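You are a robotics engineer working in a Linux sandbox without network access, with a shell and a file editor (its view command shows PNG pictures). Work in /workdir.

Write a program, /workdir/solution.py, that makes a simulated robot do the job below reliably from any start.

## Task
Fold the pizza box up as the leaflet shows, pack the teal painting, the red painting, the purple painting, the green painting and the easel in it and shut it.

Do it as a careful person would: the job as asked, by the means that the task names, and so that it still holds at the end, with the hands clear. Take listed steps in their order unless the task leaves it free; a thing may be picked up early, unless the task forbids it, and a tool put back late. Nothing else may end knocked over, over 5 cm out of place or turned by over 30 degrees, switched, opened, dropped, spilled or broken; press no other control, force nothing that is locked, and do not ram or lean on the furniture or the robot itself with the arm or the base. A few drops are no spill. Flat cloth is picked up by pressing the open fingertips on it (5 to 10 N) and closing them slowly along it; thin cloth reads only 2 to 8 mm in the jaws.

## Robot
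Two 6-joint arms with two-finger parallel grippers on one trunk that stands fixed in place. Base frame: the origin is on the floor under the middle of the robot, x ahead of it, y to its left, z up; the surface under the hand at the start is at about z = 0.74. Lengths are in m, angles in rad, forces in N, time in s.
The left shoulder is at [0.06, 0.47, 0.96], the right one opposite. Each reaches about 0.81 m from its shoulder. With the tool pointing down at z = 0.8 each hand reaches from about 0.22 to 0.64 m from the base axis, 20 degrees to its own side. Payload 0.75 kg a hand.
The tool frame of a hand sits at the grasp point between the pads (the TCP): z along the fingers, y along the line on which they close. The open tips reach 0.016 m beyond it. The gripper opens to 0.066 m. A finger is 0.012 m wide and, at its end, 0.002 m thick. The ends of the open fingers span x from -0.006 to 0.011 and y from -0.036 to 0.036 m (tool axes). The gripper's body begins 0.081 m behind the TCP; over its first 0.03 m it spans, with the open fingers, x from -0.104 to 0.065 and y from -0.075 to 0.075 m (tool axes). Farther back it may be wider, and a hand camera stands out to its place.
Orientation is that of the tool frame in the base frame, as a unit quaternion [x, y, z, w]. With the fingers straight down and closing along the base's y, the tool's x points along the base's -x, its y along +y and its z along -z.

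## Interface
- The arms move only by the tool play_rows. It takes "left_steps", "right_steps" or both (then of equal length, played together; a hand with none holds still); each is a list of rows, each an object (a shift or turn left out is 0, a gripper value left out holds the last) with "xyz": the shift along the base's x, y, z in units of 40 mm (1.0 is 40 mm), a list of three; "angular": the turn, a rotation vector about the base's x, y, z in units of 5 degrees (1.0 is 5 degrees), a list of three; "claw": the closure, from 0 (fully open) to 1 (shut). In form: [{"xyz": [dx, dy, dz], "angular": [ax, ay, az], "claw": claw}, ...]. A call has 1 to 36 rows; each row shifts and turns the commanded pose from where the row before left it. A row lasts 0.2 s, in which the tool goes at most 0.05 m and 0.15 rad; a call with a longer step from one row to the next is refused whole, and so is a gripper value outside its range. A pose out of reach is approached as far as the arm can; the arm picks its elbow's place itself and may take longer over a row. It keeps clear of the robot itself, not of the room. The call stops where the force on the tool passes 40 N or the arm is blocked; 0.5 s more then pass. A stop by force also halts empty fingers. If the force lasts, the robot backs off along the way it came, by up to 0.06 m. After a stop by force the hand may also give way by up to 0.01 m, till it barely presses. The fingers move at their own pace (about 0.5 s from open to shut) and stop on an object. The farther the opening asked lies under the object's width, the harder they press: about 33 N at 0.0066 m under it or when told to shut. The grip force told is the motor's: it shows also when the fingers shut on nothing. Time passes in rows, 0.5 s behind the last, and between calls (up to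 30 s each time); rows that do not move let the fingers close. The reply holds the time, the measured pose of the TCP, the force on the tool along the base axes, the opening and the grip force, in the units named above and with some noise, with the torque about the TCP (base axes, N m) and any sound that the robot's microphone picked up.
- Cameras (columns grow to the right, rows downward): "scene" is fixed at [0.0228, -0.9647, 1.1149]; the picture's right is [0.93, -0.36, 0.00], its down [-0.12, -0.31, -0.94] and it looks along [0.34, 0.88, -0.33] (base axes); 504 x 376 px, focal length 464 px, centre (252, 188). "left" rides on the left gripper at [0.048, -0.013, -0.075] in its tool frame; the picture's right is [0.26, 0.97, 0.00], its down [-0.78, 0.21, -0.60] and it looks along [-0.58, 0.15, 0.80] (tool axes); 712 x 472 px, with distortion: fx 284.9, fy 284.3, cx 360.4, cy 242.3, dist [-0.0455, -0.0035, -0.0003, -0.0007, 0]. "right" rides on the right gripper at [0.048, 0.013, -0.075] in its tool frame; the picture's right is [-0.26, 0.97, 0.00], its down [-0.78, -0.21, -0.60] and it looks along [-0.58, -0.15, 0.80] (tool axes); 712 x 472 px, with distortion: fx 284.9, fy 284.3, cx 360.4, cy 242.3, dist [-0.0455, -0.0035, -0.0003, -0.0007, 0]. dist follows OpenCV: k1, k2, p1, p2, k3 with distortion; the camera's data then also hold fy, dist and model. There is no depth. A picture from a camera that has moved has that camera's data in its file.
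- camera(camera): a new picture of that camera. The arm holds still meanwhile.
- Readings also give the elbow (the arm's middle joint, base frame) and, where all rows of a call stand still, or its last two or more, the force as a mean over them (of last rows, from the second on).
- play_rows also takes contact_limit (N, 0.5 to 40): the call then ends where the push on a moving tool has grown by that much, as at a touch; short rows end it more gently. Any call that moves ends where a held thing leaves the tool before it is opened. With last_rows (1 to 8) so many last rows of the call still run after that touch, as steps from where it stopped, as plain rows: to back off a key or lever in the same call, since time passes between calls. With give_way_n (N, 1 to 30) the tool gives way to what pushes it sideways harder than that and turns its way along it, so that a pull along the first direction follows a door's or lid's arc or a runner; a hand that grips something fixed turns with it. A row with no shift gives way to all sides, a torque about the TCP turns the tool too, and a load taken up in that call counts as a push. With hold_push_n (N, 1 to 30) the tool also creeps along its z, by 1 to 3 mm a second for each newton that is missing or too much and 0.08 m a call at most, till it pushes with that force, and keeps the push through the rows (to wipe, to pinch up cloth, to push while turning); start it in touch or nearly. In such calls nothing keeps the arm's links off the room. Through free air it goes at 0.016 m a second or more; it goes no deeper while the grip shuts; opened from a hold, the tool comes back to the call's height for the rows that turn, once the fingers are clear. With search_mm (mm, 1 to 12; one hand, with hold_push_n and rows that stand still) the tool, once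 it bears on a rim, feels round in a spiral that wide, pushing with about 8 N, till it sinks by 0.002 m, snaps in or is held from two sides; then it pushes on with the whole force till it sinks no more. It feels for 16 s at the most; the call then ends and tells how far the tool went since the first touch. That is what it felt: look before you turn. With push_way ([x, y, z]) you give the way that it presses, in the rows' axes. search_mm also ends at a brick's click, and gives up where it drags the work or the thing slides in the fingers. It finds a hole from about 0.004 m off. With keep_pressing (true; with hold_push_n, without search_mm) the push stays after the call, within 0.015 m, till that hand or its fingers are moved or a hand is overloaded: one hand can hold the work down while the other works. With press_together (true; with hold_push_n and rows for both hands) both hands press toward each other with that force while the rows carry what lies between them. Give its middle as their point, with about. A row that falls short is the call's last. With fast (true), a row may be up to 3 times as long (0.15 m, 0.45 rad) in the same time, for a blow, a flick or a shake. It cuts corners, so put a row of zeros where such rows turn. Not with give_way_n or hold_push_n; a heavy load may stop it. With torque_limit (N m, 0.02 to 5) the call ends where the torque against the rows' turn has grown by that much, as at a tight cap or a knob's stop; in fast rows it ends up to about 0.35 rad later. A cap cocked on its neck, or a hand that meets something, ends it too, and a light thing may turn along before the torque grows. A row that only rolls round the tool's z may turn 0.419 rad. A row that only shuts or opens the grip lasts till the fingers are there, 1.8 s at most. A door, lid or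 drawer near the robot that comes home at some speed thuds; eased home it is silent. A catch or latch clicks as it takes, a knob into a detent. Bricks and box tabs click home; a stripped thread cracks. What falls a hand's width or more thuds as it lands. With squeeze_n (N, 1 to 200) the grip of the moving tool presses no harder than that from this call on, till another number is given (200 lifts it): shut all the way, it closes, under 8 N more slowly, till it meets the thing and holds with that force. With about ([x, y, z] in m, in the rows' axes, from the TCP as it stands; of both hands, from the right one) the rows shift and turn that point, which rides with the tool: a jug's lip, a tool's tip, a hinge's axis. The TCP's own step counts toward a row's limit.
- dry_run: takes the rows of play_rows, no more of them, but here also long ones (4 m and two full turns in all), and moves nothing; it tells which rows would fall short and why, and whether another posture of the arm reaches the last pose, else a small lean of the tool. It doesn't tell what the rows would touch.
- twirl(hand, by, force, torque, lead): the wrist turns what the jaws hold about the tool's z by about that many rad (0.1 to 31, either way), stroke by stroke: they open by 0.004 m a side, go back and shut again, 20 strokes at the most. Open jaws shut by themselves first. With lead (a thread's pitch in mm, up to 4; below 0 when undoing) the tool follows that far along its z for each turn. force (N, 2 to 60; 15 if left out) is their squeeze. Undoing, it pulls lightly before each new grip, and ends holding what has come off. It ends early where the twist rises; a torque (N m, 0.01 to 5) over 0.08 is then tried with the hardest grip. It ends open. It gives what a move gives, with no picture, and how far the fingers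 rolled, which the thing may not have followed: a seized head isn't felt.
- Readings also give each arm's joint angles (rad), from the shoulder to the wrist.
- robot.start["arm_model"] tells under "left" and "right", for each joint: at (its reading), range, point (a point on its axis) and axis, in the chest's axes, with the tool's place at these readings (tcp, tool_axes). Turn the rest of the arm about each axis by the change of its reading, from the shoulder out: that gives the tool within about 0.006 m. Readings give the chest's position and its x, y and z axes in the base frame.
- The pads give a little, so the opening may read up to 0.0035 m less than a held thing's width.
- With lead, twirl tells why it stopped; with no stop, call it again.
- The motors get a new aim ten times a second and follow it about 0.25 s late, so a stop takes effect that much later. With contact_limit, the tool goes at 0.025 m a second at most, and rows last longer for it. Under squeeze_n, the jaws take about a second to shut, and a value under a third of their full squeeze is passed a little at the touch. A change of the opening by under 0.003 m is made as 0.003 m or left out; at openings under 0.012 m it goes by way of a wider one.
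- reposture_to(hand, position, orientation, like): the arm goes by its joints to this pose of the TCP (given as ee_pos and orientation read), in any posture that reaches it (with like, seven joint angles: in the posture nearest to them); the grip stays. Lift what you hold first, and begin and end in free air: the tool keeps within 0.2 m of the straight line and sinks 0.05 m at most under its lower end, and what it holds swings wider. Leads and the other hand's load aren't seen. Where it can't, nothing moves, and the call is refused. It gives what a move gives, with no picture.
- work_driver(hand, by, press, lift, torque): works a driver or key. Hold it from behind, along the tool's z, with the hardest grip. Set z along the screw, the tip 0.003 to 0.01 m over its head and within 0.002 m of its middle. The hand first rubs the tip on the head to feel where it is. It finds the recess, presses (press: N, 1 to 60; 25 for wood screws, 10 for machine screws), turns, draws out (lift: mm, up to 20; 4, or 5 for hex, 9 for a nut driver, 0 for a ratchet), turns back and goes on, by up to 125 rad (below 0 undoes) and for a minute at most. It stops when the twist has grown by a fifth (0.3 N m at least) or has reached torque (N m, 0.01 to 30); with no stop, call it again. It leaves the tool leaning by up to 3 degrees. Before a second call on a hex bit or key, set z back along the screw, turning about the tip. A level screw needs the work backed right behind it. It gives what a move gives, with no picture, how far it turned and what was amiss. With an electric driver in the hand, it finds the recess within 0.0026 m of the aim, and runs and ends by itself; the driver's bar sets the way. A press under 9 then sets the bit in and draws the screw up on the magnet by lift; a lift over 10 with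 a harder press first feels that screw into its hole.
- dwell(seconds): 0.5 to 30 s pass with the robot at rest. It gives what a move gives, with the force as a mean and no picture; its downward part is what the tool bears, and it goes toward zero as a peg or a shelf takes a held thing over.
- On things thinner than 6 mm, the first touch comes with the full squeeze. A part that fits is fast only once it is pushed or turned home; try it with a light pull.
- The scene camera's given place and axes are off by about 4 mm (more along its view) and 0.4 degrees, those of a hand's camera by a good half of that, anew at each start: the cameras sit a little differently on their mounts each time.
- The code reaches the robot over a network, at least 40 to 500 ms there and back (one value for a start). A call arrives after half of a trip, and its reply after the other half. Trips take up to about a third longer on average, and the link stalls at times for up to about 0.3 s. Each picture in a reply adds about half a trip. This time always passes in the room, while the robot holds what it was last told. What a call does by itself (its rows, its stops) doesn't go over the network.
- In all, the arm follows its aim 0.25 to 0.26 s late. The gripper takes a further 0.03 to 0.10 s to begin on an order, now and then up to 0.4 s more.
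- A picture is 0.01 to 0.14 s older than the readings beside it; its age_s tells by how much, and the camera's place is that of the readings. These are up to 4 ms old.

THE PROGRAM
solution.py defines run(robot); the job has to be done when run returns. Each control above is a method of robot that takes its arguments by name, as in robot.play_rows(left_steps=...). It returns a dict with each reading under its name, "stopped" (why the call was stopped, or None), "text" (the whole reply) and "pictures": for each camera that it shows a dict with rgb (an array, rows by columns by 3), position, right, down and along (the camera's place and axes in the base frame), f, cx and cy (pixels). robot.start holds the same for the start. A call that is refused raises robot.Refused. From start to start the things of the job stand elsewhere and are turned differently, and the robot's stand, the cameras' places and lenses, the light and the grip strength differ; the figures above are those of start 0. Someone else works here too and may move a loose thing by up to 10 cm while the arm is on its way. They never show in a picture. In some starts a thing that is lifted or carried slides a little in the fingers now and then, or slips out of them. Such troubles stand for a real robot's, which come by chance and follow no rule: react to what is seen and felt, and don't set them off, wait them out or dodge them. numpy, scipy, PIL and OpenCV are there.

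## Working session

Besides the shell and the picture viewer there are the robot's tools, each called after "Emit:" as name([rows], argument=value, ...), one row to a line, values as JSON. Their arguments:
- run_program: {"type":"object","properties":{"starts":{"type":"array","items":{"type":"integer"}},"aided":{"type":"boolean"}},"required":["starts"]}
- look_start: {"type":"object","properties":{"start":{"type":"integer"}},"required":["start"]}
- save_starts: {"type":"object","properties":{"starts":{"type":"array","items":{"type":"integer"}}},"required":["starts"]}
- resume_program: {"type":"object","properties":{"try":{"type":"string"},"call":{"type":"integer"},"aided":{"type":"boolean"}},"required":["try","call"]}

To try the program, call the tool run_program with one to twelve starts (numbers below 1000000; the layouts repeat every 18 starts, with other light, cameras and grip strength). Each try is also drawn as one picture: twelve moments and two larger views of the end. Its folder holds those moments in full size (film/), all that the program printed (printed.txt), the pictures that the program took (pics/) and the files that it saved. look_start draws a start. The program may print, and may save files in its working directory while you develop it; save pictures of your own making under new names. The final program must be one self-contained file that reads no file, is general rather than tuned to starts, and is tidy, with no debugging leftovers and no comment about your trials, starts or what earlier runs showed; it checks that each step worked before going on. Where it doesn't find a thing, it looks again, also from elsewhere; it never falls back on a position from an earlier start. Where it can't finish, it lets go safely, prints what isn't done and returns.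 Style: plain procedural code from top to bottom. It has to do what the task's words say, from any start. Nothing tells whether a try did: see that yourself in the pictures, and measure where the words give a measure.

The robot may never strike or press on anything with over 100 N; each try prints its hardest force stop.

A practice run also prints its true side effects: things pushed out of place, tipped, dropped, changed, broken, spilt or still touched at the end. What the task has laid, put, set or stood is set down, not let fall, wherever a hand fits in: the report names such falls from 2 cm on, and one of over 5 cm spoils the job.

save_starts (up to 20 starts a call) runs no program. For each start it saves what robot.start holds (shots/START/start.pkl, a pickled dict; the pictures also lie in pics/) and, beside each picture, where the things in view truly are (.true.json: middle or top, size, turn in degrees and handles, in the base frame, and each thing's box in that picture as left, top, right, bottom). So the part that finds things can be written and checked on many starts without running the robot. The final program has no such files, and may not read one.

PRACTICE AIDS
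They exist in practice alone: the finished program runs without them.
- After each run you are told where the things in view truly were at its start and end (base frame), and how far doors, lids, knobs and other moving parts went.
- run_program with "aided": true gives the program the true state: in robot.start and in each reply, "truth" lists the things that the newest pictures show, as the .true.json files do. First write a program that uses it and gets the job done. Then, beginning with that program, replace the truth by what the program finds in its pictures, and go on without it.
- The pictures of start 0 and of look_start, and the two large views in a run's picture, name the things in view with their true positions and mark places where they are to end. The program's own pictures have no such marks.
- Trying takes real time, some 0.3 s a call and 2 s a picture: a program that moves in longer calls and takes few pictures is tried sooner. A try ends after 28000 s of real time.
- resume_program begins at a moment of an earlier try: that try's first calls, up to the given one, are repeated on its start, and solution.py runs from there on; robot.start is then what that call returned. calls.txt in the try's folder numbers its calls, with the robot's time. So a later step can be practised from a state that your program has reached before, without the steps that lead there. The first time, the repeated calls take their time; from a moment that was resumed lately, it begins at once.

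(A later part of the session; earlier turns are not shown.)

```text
truly, at the end (base frame, m): pizza box middle [0.347, -0.162, 0.741], turned 179.0 degrees; teal painting middle [0.405, -0.197, 0.751], turned 90.0 degrees; pizza box inside top [0.347, -0.164, 0.743], turned 179.0 degrees; red painting middle [0.348, -0.197, 0.751], turned 89.0 degrees; purple painting middle [0.288, -0.196, 0.751], turned 89.0 degrees; easel middle [0.388, -0.131, 0.752], turned -93.0 degrees; pizza box back wall middle [0.346, -0.255, 0.766], turned to 87.5 degrees (shut 90.0, open 0.0); pizza box right back ear middle [0.276, -0.25, 0.766], turned to 89.5 degrees (shut 90.0, open 0.0); pizza box left back ear middle [0.415, -0.251, 0.765], turned to 89.4 degrees (shut 90.0, open 0.0); pizza box lid middle [0.347, -0.169, 0.786], turned to 94.6 degrees (shut 90.0, open 0.0); pizza box right lid wing middle [0.255, -0.165, 0.767], turned to 90.7 degrees (shut 90.0, open 0.0); pizza box left lid wing middle [0.437, -0.168, 0.767], turned to 94.7 degrees (shut 90.0, open 0.0); pizza box right side middle [0.25, -0.161, 0.766], turned to 89.6 degrees (shut 90.0, open 0.0); pizza box left side middle [0.443, -0.163, 0.766], turned to 89.9 degrees (shut 90.0, open 0.0); pizza box wall top middle [0.348, -0.073, 0.789], turned to 92.0 degrees (shut 90.0, open 0.0); mini painting board middle [0.525, 0.171, 0.744], turned 135.0 degrees
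truly, parts that move: pizza box inner wall turns from 90 (shut) to 0 (open) degrees: 0 at the start, 0 to 110 on the way, 87.1 at the end; pizza box wall top turns from 90 (shut) to 0 (open) degrees: -0 at the start, -0.2 to 97.4 on the way, 92 at the end; pizza box front wall turns from 90 (shut) to 0 (open) degrees: -0 at the start, -1.4 to 91.1 on the way, 89.4 at the end; pizza box right front ear turns from 90 (shut) to 0 (open) degrees: -0 at the start, -54.3 to 144.6 on the way, 89.6 at the end; pizza box left front ear turns from 90 (shut) to 0 (open) degrees: -0 at the start, -46.6 to 145 on the way, 89.6 at the end; pizza box right side turns from 90 (shut) to 0 (open) degrees: 0 at the start, 0 to 153.5 on the way, 89.6 at the end; pizza box left side turns from 90 (shut) to 0 (open) degrees: 0 at the start, 0 to 152.1 on the way, 89.9 at the end; pizza box back wall turns from 90 (shut) to 0 (open) degrees: -0 at the start, -1.2 to 90.5 on the way, 87.5 at the end
CHECKPOINT back call 749 t 1874 352 -186 y-1 t0 | be88,88 w96,92,76 L37,5
CHECKPOINT packed call 941 t 2227 352 -185 y-1 t0 | be88,88 w96,92,76 L36,5
CHECKPOINT end call 1007 t 2404 347 -162 y-1 t0 | be89,90 w95,91,85 L88,95

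start 63: the program ran to its end; ended at 2264 s after 825 calls; force stops 2, the hardest at 46 N; side effects: none; picture: runs/111_start63/film.png
truly, at the start (base frame, m): pizza box middle [0.356, -0.223, 0.741], turned 175.0 degrees; teal painting middle [0.452, 0.267, 0.757], turned -92.0 degrees; pizza box inside top [0.356, -0.225, 0.743], turned 175.0 degrees; red painting middle [0.449, 0.178, 0.757], turned -91.0 degrees; purple painting middle [0.547, 0.264, 0.757], turned -94.0 degrees; green painting middle [0.543, 0.174, 0.757], turned -90.0 degrees; easel middle [0.64, 0.215, 0.758], turned -92.0 degrees; pizza box right front ear middle [0.247, -0.095, 0.741], turned to -0.0 degrees (shut 90.0, open 0.0); pizza box wall top middle [0.369, -0.081, 0.741], turned to -0.0 degrees (shut 90.0, open 0.0); pizza box inner wall middle [0.372, -0.054, 0.741], turned to 0.0 degrees (shut 90.0, open 0.0); pizza box front wall middle [0.367, -0.108, 0.741], turned to -0.0 degrees (shut 90.0, open 0.0); mini painting board middle [0.545, 0.219, 0.744], turned -92.0 degrees; pizza box right side middle [0.236, -0.212, 0.741], turned to 0.0 degrees (shut 90.0, open 0.0); pizza box left front ear middle [0.487, -0.118, 0.741], turned to -0.0 degrees (shut 90.0, open 0.0); pizza box left side middle [0.476, -0.235, 0.741], turned to 0.0 degrees (shut 90.0, open 0.0); pizza box right back ear middle [0.225, -0.327, 0.741], turned to 0.0 degrees (shut 90.0, open 0.0)
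truly, at the end (base frame, m): pizza box middle [0.349, -0.178, 0.742], turned 180.0 degrees; teal painting middle [0.452, 0.267, 0.757], turned -92.0 degrees; pizza box inside top [0.349, -0.18, 0.743], turned 180.0 degrees; red painting middle [0.449, 0.178, 0.757], turned -91.0 degrees; purple painting middle [0.547, 0.264, 0.757], turned -94.0 degrees; green painting middle [0.543, 0.174, 0.757], turned -90.0 degrees; easel middle [0.64, 0.215, 0.758], turned -92.0 degrees; pizza box lid flap middle [0.346, -0.496, 0.761], turned to 75.5 degrees (shut 90.0, open 0.0); pizza box lid middle [0.347, -0.405, 0.742], turned to -0.0 degrees (shut 90.0, open 0.0); pizza box left lid wing middle [0.437, -0.408, 0.76], turned to 95.8 degrees (shut 90.0, open 0.0); pizza box right lid wing middle [0.256, -0.407, 0.76], turned to 94.8 degrees (shut 90.0, open 0.0); pizza box back wall middle [0.348, -0.294, 0.742], turned to 0.0 degrees (shut 90.0, open 0.0); pizza box left back ear middle [0.418, -0.268, 0.766], turned to 87.4 degrees (shut 90.0, open 0.0); pizza box right back ear middle [0.279, -0.267, 0.765], turned to 88.7 degrees (shut 90.0, open 0.0); pizza box left side middle [0.445, -0.179, 0.766], turned to 89.6 degrees (shut 90.0, open 0.0); pizza box wall top middle [0.349, -0.09, 0.79], turned to 90.0 degrees (shut 90.0, open 0.0)
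truly, parts that move: pizza box right front ear turns from 90 (shut) to 0 (open) degrees: -0 at the start, -64.6 to 145 on the way, 89.6 at the end; pizza box wall top turns from 90 (shut) to 0 (open) degrees: -0 at the start, -0.2 to 98 on the way, 90 at the end; pizza box inner wall turns from 90 (shut) to 0 (open) degrees: 0 at the start, 0 to 110.5 on the way, 89.1 at the end; pizza box front wall turns from 90 (shut) to 0 (open) degrees: -0 at the start, -1.1 to 90.8 on the way, 89.4 at the end; pizza box right side turns from 90 (shut) to 0 (open) degrees: 0 at the start, 0 to 156.3 on the way, 90.3 at the end; pizza box left front ear turns from 90 (shut) to 0 (open) degrees: -0 at the start, -24.8 to 144.8 on the way, 89.6 at the end; pizza box left side turns from 90 (shut) to 0 (open) degrees: 0 at the start, 0 to 145.3 on the way, 89.6 at the end; pizza box right back ear turns from 90 (shut) to 0 (open) degrees: 0 at the start, -64.6 to 154.5 on the way, 88.7 at the end
FAILED the lid could not be raised

start 64: the program ran to its end; ended at 2027 s after 870 calls; force stops 1, the hardest at 40 N; side effects: none; picture: runs/111_start64/film.png
truly, at the start (base frame, m): pizza box middle [0.386, -0.319, 0.741], turned -161.0 degrees; teal painting middle [0.355, 0.043, 0.757], turned 7.0 degrees; pizza box inside top [0.386, -0.321, 0.743], turned -161.0 degrees; red painting middle [0.444, 0.055, 0.757], turned 8.0 degrees; purple painting middle [0.343, 0.137, 0.757], turned 6.0 degrees; green painting middle [0.432, 0.149, 0.757], turned 9.0 degrees; easel middle [0.375, 0.237, 0.758], turned 7.0 degrees; mini painting board middle [0.387, 0.143, 0.744], turned 7.0 degrees; pizza box inner wall middle [0.329, -0.159, 0.741],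 turned to 0.0 degrees (shut 90.0, open 0.0); pizza box wall top middle [0.338, -0.184, 0.741], turned to -0.0 degrees (shut 90.0, open 0.0); pizza box front wall middle [0.347, -0.21, 0.741], turned to -0.0 degrees (shut 90.0, open 0.0); pizza box right front ear middle [0.233, -0.248, 0.741], turned to -0.0 degrees (shut 90.0, open 0.0); pizza box left front ear middle [0.46, -0.168, 0.741], turned to -0.0 degrees (shut 90.0, open 0.0); pizza box right side middle [0.272, -0.359, 0.741], turned to 0.0 degrees (shut 90.0, open 0.0); pizza box left side middle [0.5, -0.279, 0.741], turned to 0.0 degrees (shut 90.0, open 0.0); pizza box back wall middle [0.424, -0.428, 0.741], turned to -0.0 degrees (shut 90.0, open 0.0)
truly, at the end (base frame, m): pizza box inside top [0.349, -0.179, 0.743], turned 180.0 degrees; easel middle [0.381, -0.146, 0.752], turned -89.0 degrees; pizza box back wall middle [0.349, -0.27, 0.766], turned to 87.5 degrees (shut 90.0, open 0.0); pizza box right back ear middle [0.279, -0.266, 0.766], turned to 89.5 degrees (shut 90.0, open 0.0); pizza box lid middle [0.349, -0.185, 0.786], turned to 94.6 degrees (shut 90.0, open 0.0); pizza box right lid wing middle [0.259, -0.182, 0.767], turned to 94.8 degrees (shut 90.0, open 0.0); pizza box right side middle [0.252, -0.177, 0.766], turned to 89.6 degrees (shut 90.0, open 0.0); pizza box left lid wing middle [0.44, -0.183, 0.767], turned to 93.8 degrees (shut 90.0, open 0.0); pizza box left side middle [0.446, -0.178, 0.766], turned to 89.6 degrees (shut 90.0, open 0.0); mini painting board middle [0.387, 0.143, 0.744], turned 7.0 degrees; pizza box wall top middle [0.349, -0.089, 0.789], turned to 91.7 degrees (shut 90.0, open 0.0); pizza box lid flap middle [0.349, -0.097, 0.763], turned to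 85.1 degrees (shut 90.0, open 0.0); pizza box inner wall middle [0.349, -0.093, 0.766], turned to 87.4 degrees (shut 90.0, open 0.0); pizza box front wall middle [0.349, -0.086, 0.766], turned to 89.4 degrees (shut 90.0, open 0.0)
truly, parts that move: pizza box inner wall turns from 90 (shut) to 0 (open) degrees: 0 at the start, 0 to 109.3 on the way, 87.4 at the end; pizza box wall top turns from 90 (shut) to 0 (open) degrees: -0 at the start, -0.1 to 97.4 on the way, 91.7 at the end; pizza box front wall turns from 90 (shut) to 0 (open) degrees: -0 at the start, -1.5 to 91.9 on the way, 89.4 at the end; pizza box right front ear turns from 90 (shut) to 0 (open) degrees: -0 at the start, -33.6 to 145.2 on the way, 89.6 at the end; pizza box left front ear turns from 90 (shut) to 0 (open) degrees: -0 at the start, -19.3 to 140.6 on the way, 89.6 at the end; pizza box right side turns from 90 (shut) to 0 (open) degrees: 0 at the start, 0 to 148.2 on the way, 89.6 at the end; pizza box left side turns from 90 (shut) to 0 (open) degrees: 0 at the start, 0 to 143.1 on the way, 89.6 at the end; pizza box back wall turns from 90 (shut) to 0 (open) degrees: -0 at the start, -0.9 to 90.5 on the way, 87.5 at the end
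CHECKPOINT back call 656 t 1615 348 -183 y0 t0 | be86,88 w94,96,68 L38,-0
CHECKPOINT packed call 833 t 1928 348 -183 y0 t0 | be86,87 w94,96,68 L38,-0
CHECKPOINT end call 870 t 2027 349 -178 y0 t0 | be90,90 w94,95,85 L88,95

start 66: the program ran to its end; ended at 2202 s after 895 calls; force stops 0; side effects: none; picture: runs/111_start66/film.png
truly, at the start (base frame, m): pizza box middle [0.324, -0.139, 0.741], turned -152.0 degrees; teal painting middle [0.312, 0.22, 0.757], turned -14.0 degrees; pizza box inside top [0.325, -0.14, 0.743], turned -152.0 degrees; red painting middle [0.4, 0.198, 0.757], turned -13.0 degrees; purple painting middle [0.336, 0.312, 0.757], turned -15.0 degrees; green painting middle [0.423, 0.291, 0.757], turned -12.0 degrees; easel middle [0.402, 0.394, 0.758], turned -14.0 degrees; pizza box wall top middle [0.256, -0.013, 0.741], turned to -0.0 degrees (shut 90.0, open 0.0); pizza box front wall middle [0.269, -0.037, 0.741], turned to -0.0 degrees (shut 90.0, open 0.0); pizza box inner wall middle [0.243, 0.011, 0.741], turned to 0.0 degrees (shut 90.0, open 0.0); pizza box left front ear middle [0.374, 0.022, 0.741], turned to -0.0 degrees (shut 90.0, open 0.0); mini painting board middle [0.379, 0.302, 0.744], turned -14.0 degrees; pizza box right front ear middle [0.162, -0.093, 0.741], turned to -0.0 degrees (shut 90.0, open 0.0); pizza box left side middle [0.43, -0.082, 0.741], turned to 0.0 degrees (shut 90.0, open 0.0); pizza box right side middle [0.218, -0.196, 0.741], turned to 0.0 degrees (shut 90.0, open 0.0); pizza box back wall middle [0.379, -0.241, 0.741], turned to -0.0 degrees (shut 90.0, open 0.0)
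truly, at the end (base frame, m): pizza box inside top [0.349, -0.176, 0.743], turned -179.0 degrees; easel middle [0.385, -0.139, 0.752], turned -89.0 degrees; pizza box back wall middle [0.351, -0.267, 0.766], turned to 87.5 degrees (shut 90.0, open 0.0); mini painting board middle [0.379, 0.301, 0.744], turned -14.0 degrees; pizza box lid middle [0.349, -0.182, 0.786], turned to 94.6 degrees (shut 90.0, open 0.0); pizza box right lid wing middle [0.259, -0.181, 0.767], turned to 95.3 degrees (shut 90.0, open 0.0); pizza box right side middle [0.253, -0.177, 0.766], turned to 90.6 degrees (shut 90.0, open 0.0); pizza box left lid wing middle [0.439, -0.177, 0.767], turned to 94.7 degrees (shut 90.0, open 0.0); pizza box left side middle [0.445, -0.172, 0.766], turned to 89.6 degrees (shut 90.0, open 0.0); pizza box wall top middle [0.347, -0.086, 0.789], turned to 90.8 degrees (shut 90.0, open 0.0); pizza box lid flap middle [0.347, -0.094, 0.763], turned to 85.1 degrees (shut 90.0, open 0.0); pizza box inner wall middle [0.347, -0.09, 0.766], turned to 88.3 degrees (shut 90.0, open 0.0); pizza box front wall middle [0.347, -0.083, 0.766], turned to 89.4 degrees (shut 90.0, open 0.0)
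truly, parts that move: pizza box wall top turns from 90 (shut) to 0 (open) degrees: -0 at the start, -0.1 to 97.4 on the way, 90.8 at the end; pizza box front wall turns from 90 (shut) to 0 (open) degrees: -0 at the start, -1.5 to 91.1 on the way, 89.4 at the end; pizza box inner wall turns from 90 (shut) to 0 (open) degrees: 0 at the start, 0 to 108.3 on the way, 88.3 at the end; pizza box left front ear turns from 90 (shut) to 0 (open) degrees: -0 at the start, -24.5 to 144.3 on the way, 89.6 at the end; pizza box right front ear turns from 90 (shut) to 0 (open) degrees: -0 at the start, -67.4 to 145.3 on the way, 89.6 at the end; pizza box left side turns from 90 (shut) to 0 (open) degrees: 0 at the start, 0 to 145.3 on the way, 89.6 at the end; pizza box right side turns from 90 (shut) to 0 (open) degrees: 0 at the start, 0 to 157.7 on the way, 90.6 at the end; pizza box back wall turns from 90 (shut) to 0 (open) degrees: -0 at the start, -0.2 to 90.5 on the way, 87.5 at the end
CHECKPOINT back call 655 t 1700 348 -180 y1 t0 | be88,88 w95,96,74 L38,-0
CHECKPOINT packed call 855 t 2094 348 -180 y1 t0 | be88,88 w95,96,74 L38,-0
CHECKPOINT end call 895 t 2201 349 -175 y1 t0 | be90,90 w95,95,85 L88,95

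start 67: the program ran to its end; ended at 1922 s after 714 calls; force stops 6, the hardest at 44 N; side effects: none; picture: runs/111_start67/film.png
truly, at the start (base frame, m): pizza box middle [0.336, -0.337, 0.741], turned 171.0 degrees; teal painting middle [0.479, 0.173, 0.757], turned 176.0 degrees; pizza box inside top [0.336, -0.339, 0.743], turned 171.0 degrees; red painting middle [0.389, 0.18, 0.757], turned 176.0 degrees; purple painting middle [0.471, 0.078, 0.757], turned 174.0 degrees; green painting middle [0.382, 0.085, 0.757], turned 178.0 degrees; easel middle [0.419, -0.013, 0.758], turned 176.0 degrees; box leaflet middle [0.617, -0.317, 0.873], turned -87.0 degrees; pizza box left side middle [0.456, -0.355, 0.741], turned to 0.0 degrees (shut 90.0, open 0.0); pizza box left front ear middle [0.473, -0.239, 0.741], turned to -0.0 degrees (shut 90.0, open 0.0); pizza box left back ear middle [0.438, -0.469, 0.741], turned to 0.0 degrees (shut 90.0, open 0.0); pizza box front wall middle [0.353, -0.223, 0.741], turned to -0.0 degrees (shut 90.0, open 0.0); pizza box wall top middle [0.357, -0.196, 0.741], turned to -0.0 degrees (shut 90.0, open 0.0); pizza box inner wall middle [0.361, -0.169, 0.741], turned to 0.0 degrees (shut 90.0, open 0.0); pizza box back wall middle [0.319, -0.452, 0.741], turned to -0.0 degrees (shut 90.0, open 0.0); pizza box right side middle [0.217, -0.32, 0.741], turned to 0.0 degrees (shut 90.0, open 0.0)
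truly, at the end (base frame, m): pizza box middle [0.365, -0.189, 0.742], turned -135.0 degrees; teal painting middle [0.48, 0.186, 0.757], turned 178.0 degrees; red painting middle [0.39, 0.19, 0.757], turned 179.0 degrees; purple painting middle [0.476, 0.091, 0.757], turned 176.0 degrees; green painting middle [0.387, 0.095, 0.757], turned 180.0 degrees; easel middle [0.427, -0.002, 0.758], turned 178.0 degrees; pizza box right lid wing middle [0.465, -0.414, 0.76], turned to 103.7 degrees (shut 90.0, open 0.0); pizza box lid middle [0.525, -0.349, 0.741], turned to 0.0 degrees (shut 90.0, open 0.0); pizza box right back ear middle [0.378, -0.302, 0.766], turned to 87.9 degrees (shut 90.0, open 0.0); pizza box lid flap middle [0.6, -0.424, 0.742], turned to 0.1 degrees (shut 90.0, open 0.0); pizza box back wall middle [0.447, -0.271, 0.742], turned to -0.0 degrees (shut 90.0, open 0.0); pizza box left lid wing middle [0.591, -0.288, 0.76], turned to 94.9 degrees (shut 90.0, open 0.0); pizza box left back ear middle [0.478, -0.204, 0.765], turned to 85.9 degrees (shut 90.0, open 0.0); pizza box right side middle [0.296, -0.258, 0.766], turned to 89.2 degrees (shut 90.0, open 0.0); box leaflet middle [0.724, -0.261, 0.873], turned -63.0 degrees; pizza box left side middle [0.433, -0.121, 0.766], turned to 90.4 degrees (shut 90.0, open 0.0)
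truly, parts that move: pizza box left side turns from 90 (shut) to 0 (open) degrees: 0 at the start, 0 to 154.4 on the way, 90.4 at the end; pizza box left front ear turns from 90 (shut) to 0 (open) degrees: -0 at the start, -49.5 to 144.8 on the way, 89.6 at the end; pizza box left back ear turns from 90 (shut) to 0 (open) degrees: 0 at the start, -49.9 to 149.6 on the way, 85.9 at the end; pizza box front wall turns from 90 (shut) to 0 (open) degrees: -0 at the start, -0.4 to 91.6 on the way, 89.4 at the end; pizza box wall top turns from 90 (shut) to 0 (open) degrees: -0 at the start, -0.1 to 97.8 on the way, 90.3 at the end; pizza box inner wall turns from 90 (shut) to 0 (open) degrees: 0 at the start, 0 to 110.3 on the way, 88.9 at the end; pizza box back wall turns from 90 (shut) to 0 (open) degrees: -0 at the start, -0.3 to 0.1 on the way, -0 at the end; pizza box right side turns from 90 (shut) to 0 (open) degrees: 0 at the start, 0 to 143.9 on the way, 89.2 at the end
FAILED the near wing could not be folded up

start 69: the program ran to its end; ended at 2339 s after 875 calls; force stops 0; side effects: none; picture: runs/111_start69/film.png
truly, at the start (base frame, m): pizza box middle [0.469, -0.201, 0.741], turned 164.0 degrees; teal painting middle [0.504, 0.084, 0.757], turned 8.0 degrees; pizza box inside top [0.469, -0.202, 0.743], turned 164.0 degrees; red painting middle [0.593, 0.097, 0.757], turned 9.0 degrees; purple painting middle [0.49, 0.179, 0.757], turned 7.0 degrees; green painting middle [0.58, 0.191, 0.757], turned 10.0 degrees; easel middle [0.521, 0.279, 0.758], turned 8.0 degrees; pizza box right side middle [0.353, -0.167, 0.741], turned to 0.0 degrees (shut 90.0, open 0.0); pizza box right front ear middle [0.386, -0.054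, 0.741], turned to -0.0 degrees (shut 90.0, open 0.0); pizza box right back ear middle [0.322, -0.278, 0.741], turned to 0.0 degrees (shut 90.0, open 0.0); pizza box front wall middle [0.501, -0.089, 0.741], turned to -0.0 degrees (shut 90.0, open 0.0); mini painting board middle [0.535, 0.185, 0.744], turned 8.0 degrees; pizza box back wall middle [0.437, -0.312, 0.741], turned to -0.0 degrees (shut 90.0, open 0.0); pizza box wall top middle [0.508, -0.063, 0.741], turned to -0.0 degrees (shut 90.0, open 0.0); pizza box inner wall middle [0.516, -0.037, 0.741], turned to 0.0 degrees (shut 90.0, open 0.0); pizza box right lid wing middle [0.299, -0.391, 0.741], turned to 0.0 degrees (shut 90.0, open 0.0)
truly, at the end (base frame, m): pizza box middle [0.361, -0.174, 0.741], turned -176.0 degrees; pizza box inside top [0.361, -0.175, 0.743], turned -176.0 degrees; easel middle [0.394, -0.137, 0.752], turned -84.0 degrees; pizza box right back ear middle [0.298, -0.267, 0.766], turned to 89.4 degrees (shut 90.0, open 0.0); pizza box back wall middle [0.368, -0.266, 0.766], turned to 87.5 degrees (shut 90.0, open 0.0); pizza box lid middle [0.362, -0.181, 0.786], turned to 94.5 degrees (shut 90.0, open 0.0); pizza box right lid wing middle [0.271, -0.185, 0.768], turned to 95.6 degrees (shut 90.0, open 0.0); pizza box right side middle [0.265, -0.18, 0.766], turned to 89.6 degrees (shut 90.0, open 0.0); pizza box left lid wing middle [0.452, -0.171, 0.768], turned to 92.3 degrees (shut 90.0, open 0.0); pizza box left side middle [0.457, -0.167, 0.766], turned to 89.9 degrees (shut 90.0, open 0.0); pizza box wall top middle [0.355, -0.085, 0.789], turned to 93.0 degrees (shut 90.0, open 0.0); pizza box lid flap middle [0.355, -0.094, 0.764], turned to 85.2 degrees (shut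 90.0, open 0.0); pizza box inner wall middle [0.355, -0.089, 0.766], turned to 86.1 degrees (shut 90.0, open 0.0); pizza box front wall middle [0.354, -0.082, 0.766], turned to 89.4 degrees (shut 90.0, open 0.0); mini painting board middle [0.535, 0.185, 0.744], turned 8.0 degrees
truly, parts that move: pizza box right side turns from 90 (shut) to 0 (open) degrees: 0 at the start, 0 to 144.1 on the way, 89.6 at the end; pizza box right front ear turns from 90 (shut) to 0 (open) degrees: -0 at the start, -17.9 to 145 on the way, 89.6 at the end; pizza box right back ear turns from 90 (shut) to 0 (open) degrees: 0 at the start, -18 to 153.6 on the way, 89.4 at the end; pizza box front wall turns from 90 (shut) to 0 (open) degrees: -0 at the start, -0.6 to 91.6 on the way, 89.4 at the end; pizza box back wall turns from 90 (shut) to 0 (open) degrees: -0 at the start, -0.3 to 90.5 on the way, 87.5 at the end; pizza box wall top turns from 90 (shut) to 0 (open) degrees: -0 at the start, -0.1 to 96.9 on the way, 93 at the end; pizza box inner wall turns from 90 (shut) to 0 (open) degrees: 0 at the start, 0 to 109.1 on the way, 86.1 at the end; pizza box right lid wing turns from 90 (shut) to 0 (open) degrees: 0 at the start, 0 to 164.7 on the way, 95.6 at the end
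CHECKPOINT back call 636 t 1780 360 -181 y4 t0 | be86,89 w93,96,70 L39,-0
CHECKPOINT packed call 837 t 2218 360 -181 y4 t0 | be86,89 w93,96,70 L38,-0
CHECKPOINT end call 875 t 2338 361 -174 y4 t0 | s90,90 fe90,90 be89,89 F89,93,86 w92,96,85 L88,94

start 70: the program ran to its end; ended at 2302 s after 962 calls; force stops 0; side effects: none; picture: runs/111_start70/film.png
truly, at the start (base frame, m): pizza box middle [0.383, -0.212, 0.741], turned -171.0 degrees; teal painting middle [0.462, 0.14, 0.757], turned -74.0 degrees; pizza box inside top [0.383, -0.213, 0.743], turned -171.0 degrees; red painting middle [0.487, 0.054, 0.757], turned -73.0 degrees; purple painting middle [0.553, 0.167, 0.757], turned -75.0 degrees; green painting middle [0.579, 0.081, 0.757], turned -72.0 degrees; easel middle [0.657, 0.151, 0.758], turned -74.0 degrees; pizza box front wall middle [0.366, -0.097, 0.741], turned to -0.0 degrees (shut 90.0, open 0.0); pizza box wall top middle [0.362, -0.07, 0.741], turned to -0.0 degrees (shut 90.0, open 0.0); pizza box inner wall middle [0.358, -0.043, 0.741], turned to 0.0 degrees (shut 90.0, open 0.0); pizza box right front ear middle [0.246, -0.114, 0.741], turned to -0.0 degrees (shut 90.0, open 0.0); pizza box left front ear middle [0.485, -0.077, 0.741], turned to -0.0 degrees (shut 90.0, open 0.0); pizza box right side middle [0.264, -0.23, 0.741], turned to 0.0 degrees (shut 90.0, open 0.0); pizza box left side middle [0.503, -0.193, 0.741], turned to 0.0 degrees (shut 90.0, open 0.0); pizza box back wall middle [0.401, -0.326, 0.741], turned to -0.0 degrees (shut 90.0, open 0.0); pizza box right back ear middle [0.282, -0.344, 0.741], turned to 0.0 degrees (shut 90.0, open 0.0)
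truly, at the end (base frame, m): pizza box inside top [0.351, -0.167, 0.743], turned -178.0 degrees; easel middle [0.385, -0.133, 0.752], turned -88.0 degrees; pizza box back wall middle [0.354, -0.258, 0.766], turned to 87.5 degrees (shut 90.0, open 0.0); pizza box lid middle [0.351, -0.172, 0.786], turned to 94.7 degrees (shut 90.0, open 0.0); pizza box right lid wing middle [0.259, -0.173, 0.767], turned to 90.5 degrees (shut 90.0, open 0.0); pizza box right side middle [0.254, -0.168, 0.766], turned to 90.1 degrees (shut 90.0, open 0.0); pizza box left lid wing middle [0.441, -0.167, 0.767], turned to 95.1 degrees (shut 90.0, open 0.0); pizza box left side middle [0.447, -0.162, 0.766], turned to 90.0 degrees (shut 90.0, open 0.0); pizza box wall top middle [0.348, -0.077, 0.789], turned to 93.3 degrees (shut 90.0, open 0.0); pizza box lid flap middle [0.348, -0.085, 0.763], turned to 85.0 degrees (shut 90.0, open 0.0); pizza box inner wall middle [0.348, -0.08, 0.766], turned to 85.8 degrees (shut 90.0, open 0.0); pizza box front wall middle [0.348, -0.073, 0.766], turned to 89.4 degrees (shut 90.0, open 0.0); box leaflet middle [0.709, -0.309, 0.873], turned -92.0 degrees
truly, parts that move: pizza box front wall turns from 90 (shut) to 0 (open) degrees: -0 at the start, -0.6 to 90.8 on the way, 89.4 at the end; pizza box wall top turns from 90 (shut) to 0 (open) degrees: -0 at the start, -0.1 to 97.7 on the way, 93.3 at the end; pizza box inner wall turns from 90 (shut) to 0 (open) degrees: 0 at the start, 0 to 110.1 on the way, 85.8 at the end; pizza box right front ear turns from 90 (shut) to 0 (open) degrees: -0 at the start, -66 to 144.7 on the way, 89.6 at the end; pizza box left front ear turns from 90 (shut) to 0 (open) degrees: -0 at the start, -51.2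 to 145.1 on the way, 89.6 at the end; pizza box right side turns from 90 (shut) to 0 (open) degrees: 0 at the start, 0 to 156.9 on the way, 90.1 at the end; pizza box left side turns from 90 (shut) to 0 (open) degrees: 0 at the start, 0 to 153 on the way, 90 at the end; pizza box back wall turns from 90 (shut) to 0 (open) degrees: -0 at the start, -0.6 to 90.5 on the way, 87.5 at the end
CHECKPOINT back call 700 t 1767 352 -181 y1 t0 | be88,89 w97,92,64 L37,-0
CHECKPOINT packed call 894 t 2121 352 -182 y2 t0 | be88,86 w97,92,64 L37,-0
CHECKPOINT end call 962 t 2302 351 -165 y2 t0 | s90,90 fe90,90 be89,89 F89,93,86 w95,90,85 L88,95
```

```bash
cd /workdir; for s in 57 59 63 67; do echo "=== $s"; tail -n 32 runs/111_start$s/dev.txt | cut -c1-190; done
```

```text
=== 57
700 grip right tip [261.8   5.4 746.9] op 49.2 F [2.3 3.7 6.9] t 1731
703 down right tip [ 347.4 -213.1  752.8] op 49.6 F [-1.9 -1.8 17.5] t 1741
708 locate 347 -180 y1 err [0.2 0.5 0.4] n99 s0.79 d0.7 
710 overview 347 -180 y1 err [0.  1.2 0.3] n320 s0.81 d0.4 
711 seen teal  [ 408.1 -213.3  743. ] y-1 s0.92 box [ 60.8 -34.8] err [3.2 0.1 0. ] y-2 tilt 0
712 seen red p [ 351.9 -212.9  743. ] y1 s0.83 box [  4.6 -33.4] err [ 2.  -0.3  0. ] y0 tilt 0
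-- purple painting left (0, 0) [260.   5. 740.] -70.0
715 seen purpl [472.  166.8 749. ] y83 s0.96 box [131.5 344.1] err [-1.4 -1.1  0. ] y0 tilt 0
717 seen purpl [472.  166.8 749. ] y83 s0.95 box [131.5 344.1] err [-1.4 -1.1  0. ] y0 tilt 0
723 grip left tip [470.6 167.1 753.7] op 49.2 F [0.5 0.7 5.5] t 1770
  STOP 724 stopped in row 20 (left hand): the held thing left the tool; the commanded pose is now the
SLIPPED purple painting
above [ 60.4 279.5] 0.8792654575706721 [ 50.6 275.9] 0.0 0.6927394352071494
727 again purpl [402.1 101.  749. ] y22 s0.88 box [ 60.4 279.5] err [4.4 0.4 0. ] y-2 tilt 27
730 locate 347 -180 y1 err [0.5 0.6 0.4] n101 s0.78 d0.7 
732 overview 347 -180 y1 err [0.1 1.2 0.3] n329 s0.81 d0.4 
-- green painting left (0, 0) [260.   5. 740.] -70.0
735 seen green [382. 175. 749.] y86 s0.97 box [ 41.3 353.9] err [-1.4 -1.5  0. ] y0 tilt 0
737 seen green [382.7 175.7 749. ] y87 s0.97 box [ 42.  354.6] err [-0.7 -0.8  0. ] y1 tilt 0
743 grip left tip [384.6 175.5 753.5] op 49.2 F [-4.4  2.5  2. ] t 1807
747 down left tip [260.5   3.5 744.2] op 49.2 F [-2.6  6.   3.9] t 1820
-- green painting right (0, 0) [ 298.2 -149.4  743. ] 0.9681656102389822
753 seen green [262.2   3.5 740. ] y-70 s0.97 box [-81.4 184.5] err [2.2 0.5 0. ] y0 tilt 0
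755 seen green [261.5   4.2 740. ] y-71 s0.94 box [-82.1 185.2] err [1.5 1.2 0. ] y-1 tilt 0
760 grip right tip [259.    3.9 743. ] op 49.2 F [ 0.6 -0.8  4.2] t 1844
763 down right tip [ 298.  -149.4  746.3] op 49.2 F [0.2 2.2 6.7] t 1854
768 locate 347 -180 y1 err [0.5 0.7 0.4] n103 s0.79 d0.6 
770 overview 347 -179 y1 err [0.1 1.4 0.3] n327 s0.82 d0.4 
771 seen teal  [ 407.4 -213.3  743. ] y-1 s0.92 box [ 60.1 -34.9] err [2.5 0.1 0. ] y-2 tilt 0
772 seen red p [ 351.8 -212.9  743. ] y1 s0.83 box [  4.5 -33.6] err [ 1.9 -0.3  0. ] y0 tilt 0
773 seen green [ 301.2 -147.9  743. ] y2 s0.95 box [-44.9  32.3] err [1.6 0.9 0. ] y0 tilt 0
FAILED not packed: the purple painting, the easel
=== 59
576 locate 395 -175 y5 err [-0.4  0.5 -0. ] n50 s0.98 d2.1 f 0/0
578 overview 396 -175 y5 err [ 1.1 -0.  -0.3] n252 s0.82 d0.6 f 1/0
-- flap (-1, 0) 0.48
597 locate 394 -164 y5 err [-0.8  0.2 -0.1] n47 s0.98 d2.4 f 19/18
599 overview 396 -164 y5 err [ 1.  -0.2 -0.3] n250 s0.81 d0.6 f 20/18
-- flap (-1, 0) 0.48
607 lift 43 [-3 -327 28.7][-3 -292 1.4] op44 gf8 F[-6 -5 27] 393 -163 y5 t0 | be87,88 w96,96,83
611 locate 394 -164 y5 err [-0.8  0.5 -0. ] n49 s1.00 d2.7 f 43/42
613 overview 396 -164 y5 err [ 1.1 -0.4 -0.3] n268 s0.82 d0.5 f 45/42
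-- flap (-1, 0) 0.47
620 hook 126 op 27.9 [-2 -301 18.5][-2 -281 1.2] op26 gf0 F[-4 -3 22] 393 -164 y4 t0 | be87,88 w96,96,128
624 locate 394 -165 y5 err [-0.4  0.6 -0.1] n60 s1.00 d2.8 f 73/73
626 overview 395 -165 y5 err [ 0.8 -0.5 -0.3] n241 s0.78 d0.6 f 75/73
CHECKPOINT flap call 626 t 1667 393 -164 y4 t0 | be87,88 w96,96,73
628 locate 394 -162 y5 err [-0.1  2.8  0.3] n122 s0.77 d1.3 
630 overview 395 -165 y5 err [ 1.2  0.1 -0.2] n303 s0.75 d0.5 
637 overview 352 -186 y1 err [ 1.6 -0.3 -0.1] n224 s0.81 d0.5 b -7/-0 l 10/0 f 72/73
641 hold ((-55, 15), 35, 0) 0.13 [-52 14 6.0][-52 14 6.0] op0 gf24 F[-1 -1 18] 349 -184 y0 t0 | be87,88 w96,96,73
646 lifted [3 -150 220.8][3 -150 220.8] op0 gf26 F[-5 -4 0] 349 -184 y0 t0 | be87,88 w96,96,73
653 overview 352 -185 y0 err [ 1.7  0.2 -0.1] n211 s0.76 d0.5 b -5/-0 l 7/0 f 70/73
657 hold ((-55, 15), 35, 0) 0.13 [-52 14 6.0][-52 14 6.0] op0 gf24 F[-1 5 17] 349 -184 y0 t0 | be87,88 w96,96,73
662 lifted [1 -150 220.7][1 -150 220.7] op0 gf26 F[-5 -4 0] 349 -184 y0 t0 | be87,88 w96,96,73
669 overview 351 -186 y0 err [ 1.4 -0.4 -0.2] n216 s0.77 d0.5 b -6/-0 l 9/-0 f 69/73
673 hold ((-55, 15), 35, 0) 0.13 [-52 13 5.9][-52 13 5.9] op0 gf24 F[3 -8 17] 348 -183 y0 t0 | be87,88 w96,96,73
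678 lifted [1 -145 221.7][1 -145 221.7] op0 gf20 F[-4 -5 -1] 348 -183 y0 t0 | be87,88 w96,96,73
685 overview 351 -185 y0 err [ 1.5 -0.3 -0.2] n204 s0.76 d0.5 b -4/0 l 6/-0 f 69/73
689 hold ((-55, 15), 35, 0) 0.14 [-50 14 5.9][-50 14 5.9] op0 gf25 F[1 -2 18] 349 -184 y0 t0 | be87,88 w96,96,73
694 lifted [1 -150 223.4][1 -149 222.0] op2 gf33 F[-5 -5 1] 349 -184 y0 t0 | be87,88 w96,96,77 L53,16
701 overview 352 -185 y1 err [0.9 0.5 0.1] n192 s0.74 d0.5 b 15/21 l 10/4 f 67/73
705 hold ((-55, 15), 35, 0) 0.13 [-52 13 6.1][-52 13 6.1] op0 gf24 F[3 -7 16] 349 -184 y0 t0 | be87,88 w96,96,73 L19,4
710 upright [-1 -69 202.9][-1 -69 202.9] op0 gf26 F[-5 -3 0] 349 -184 y0 t0 | be87,89 w96,96,73 L88,14
FAILED the lid could not be raised
=== 63
694 overview 383 -175 y4 err [ 0.4  0.3 -0.1] n362 s0.93 d0.6 f 20/19
-- flap (-1, 0) 0.44
703 lift 43 [1 -340 26.2][1 -309 1.7] op39 gf0 F[-6 -9 31] 384 -165 y4 t0 | be87,89 w96,95,62
707 locate 383 -164 y4 err [-0.2 -0.  -0.1] n43 s0.93 d3.3 f 39/37
709 overview 382 -164 y4 err [ 0.3  0.3 -0.3] n378 s0.92 d0.6 f 38/37
-- flap (-1, 0) 0.44
715 lift 29 [-2 -309 18.5][-2 -287 1.8] op27 gf0 F[-6 -4 26] 384 -165 y4 t0 | be87,89 w96,95,115
719 locate 382 -165 y4 err [-1.1 -0.6  0. ] n43 s0.88 d3.1 f 61/58
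721 overview 383 -164 y4 err [ 0.2 -0.2  0. ] n363 s0.93 d0.5 f 60/58
-- flap (-1, 0) 0.44
730 hook 126 op 35.0 [-3 -295 23.2][-3 -271 2.1] op32 gf0 F[-5 -2 26] 385 -166 y4 t0 | be87,89 w96,95,130
734 locate 383 -164 y4 err [ 0.9  1.1 -0.1] n52 s0.87 d2.2 f 76/76
736 overview 382 -165 y4 err [ 0.1  0.1 -0. ] n365 s0.93 d0.5 f 77/76
CHECKPOINT flap call 736 t 1979 384 -165 y4 t0 | be87,89 w96,95,76
738 locate 383 -163 y4 err [ 0.5  2.1 -0.3] n118 s0.75 d1.4 
740 overview 383 -165 y4 err [ 0.8  0.1 -0.2] n435 s0.88 d0.5 
747 overview 352 -184 y-1 err [ 3.4 -0.1 -0.7] n267 s0.73 d0.7 b -9/-0 l 15/0 f 84/76
751 hold ((-55, 15), 35, 0) 0.14 [-50 13 6.4][-50 13 6.4] op0 gf26 F[-2 4 18] 350 -184 y0 t0 | be87,89 w96,95,76
756 lifted [2 -151 216.6][2 -151 216.6] op0 gf22 F[-4 -5 0] 350 -184 y0 t0 | be87,89 w96,95,76
763 overview 352 -183 y-1 err [ 3.7 -0.3 -1. ] n284 s0.78 d0.6 b -10/0 l 17/-0 f 85/76
767 hold ((-55, 15), 35, 0) 0.15 [-49 13 6.3][-49 13 6.3] op0 gf25 F[-1 2 17] 350 -182 y0 t0 | be87,89 w96,95,76
772 lifted [3 -146 217.3][3 -146 217.3] op0 gf26 F[-5 -6 1] 350 -182 y0 t0 | be87,89 w96,95,76
779 overview 352 -181 y-1 err [ 3.8 -0.2 -1.1] n283 s0.76 d0.5 b -9/0 l 16/-0 f 84/76
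783 hold ((-55, 15), 35, 0) 0.16 [-49 13 6.6][-49 13 6.6] op0 gf26 F[0 -3 18] 349 -181 y0 t0 | be87,89 w96,95,76
788 lifted [2 -145 218.2][2 -145 218.2] op0 gf19 F[-4 -6 1] 349 -181 y0 t0 | be87,89 w96,95,76
795 overview 351 -181 y-1 err [ 3.7 -0.1 -0.8] n282 s0.77 d0.5 b -8/0 l 15/-0 f 84/76
799 hold ((-55, 15), 35, 0) 0.16 [-50 12 6.5][-50 12 6.5] op0 gf26 F[6 -17 15] 349 -180 y0 t0 | be87,89 w96,95,76
804 lifted [4 -145 218.8][4 -145 218.8] op0 gf19 F[-4 -3 0] 349 -179 y0 t0 | be87,89 w96,95,76
811 overview 350 -178 y-1 err [ 3.8 -0.3 -1.1] n284 s0.77 d0.5 b -10/0 l 18/-0 f 84/76
815 hold ((-30, 15), 35, 0) 0.13 [-25 14 6.6][-25 14 6.6] op0 gf26 F[2 -2 17] 349 -178 y0 t0 | be87,89 w96,95,76
820 lifted [2 -149 217.2][2 -149 217.2] op0 gf26 F[-5 -5 0] 349 -178 y0 t0 | be87,89 w96,95,76
FAILED the lid could not be raised
=== 67
605 locate 423 -186 y10 err [-0.2  0.4  0.1] n197 s0.71 d0.8 nw 184/93
607 overview 423 -185 y10 err [ 0.2  0.1 -0. ] n485 s0.76 d0.5 nw 184/93
-- near wing (-1, 0) 0.25
  STOP 613 stopped in row 4 (right hand): the force on the tool passed its limit at 40 N (the reading
618 slip 0 [-68 -224 6.5][-2 -224 8.3] op65 gf0 F[-4 1 8] 402 -189 y11 t0 | be86,88 w95,172,0
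622 locate 414 -186 y14 err [-1.   1.4  0.2] n147 s0.85 d1.3 nw 184/104
-- near wing (-1, 0) 0.26
  STOP 629 stopped in row 3 (right hand): the force on the tool passed its limit at 40 N (the reading
633 slip 0 [-72 -220 5.9][-6 -221 7.3] op66 gf0 F[-3 0 8] 393 -194 y15 t0 | be86,88 w95,172,0
637 locate 401 -191 y17 err [-1.1  1.8  0. ] n127 s0.99 d1.2 nw 184/104
-- near wing (-1, 0) 0.26
648 slip 0 [-131 -200 2.7][-65 -208 2.6] op66 gf1 F[-2 1 18] 410 -192 y24 t0 | be86,88 w95,104,0
652 locate 395 -202 y21 err [-20.7  -8.5  -2.4] n9 s0.05 d20.2 nw 184/104
654 overview 416 -193 y23 err [ 0.3  0.  -0.1] n451 s0.91 d0.6 nw 184/104
-- near wing (-1, 0) 0.35
  STOP 662 stopped in row 2 (right hand): the force on the tool passed its limit at 44 N (the reading
  STOP 663 stopped in row 2 (right hand): the force on the tool passed its limit at 40 N (the reading
  STOP 664 stopped in row 2 (right hand): the force on the tool passed its limit at 40 N (the reading
  STOP 665 stopped in row 5 (right hand): the force on the tool passed its limit at 43 N (the reading
665 slip 0 [-67 -223 6.9][-2 -224 12.7] op66 gf0 F[-6 2 3] 400 -197 y25 t0 | be86,88 w95,171,0
669 locate 409 -194 y27 err [-0.9  1.4 -0.1] n161 s0.91 d1.2 nw 184/104
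-- near wing (-1, 0) 0.38
680 slip 0 [-66 -224 6.7][-1 -225 9.0] op65 gf0 F[-2 3 11] 388 -197 y29 t0 | be86,88 w95,172,0
684 locate 400 -192 y32 err [-1.   1.5 -0.1] n167 s0.97 d1.0 nw 184/104
-- near wing (-1, 0) 0.4
695 slip 0 [-69 -222 6.4][-4 -225 8.3] op65 gf0 F[-3 2 10] 377 -199 y34 t0 | be86,88 w95,172,0
699 locate 387 -191 y38 err [-1.1  1.3 -0.1] n168 s0.98 d1.1 nw 184/104
-- near wing (-1, 0) 0.42
710 slip 0 [-69 -221 6.1][-4 -224 7.3] op65 gf0 F[-1 2 11] 362 -202 y41 t0 | be86,88 w95,172,0
714 locate 369 -190 y45 err [-1.3  1.  -0.1] n164 s0.98 d1.1 nw 184/104
-- near wing (1, 0) 0.42
FAILED the near wing could not be folded up
```

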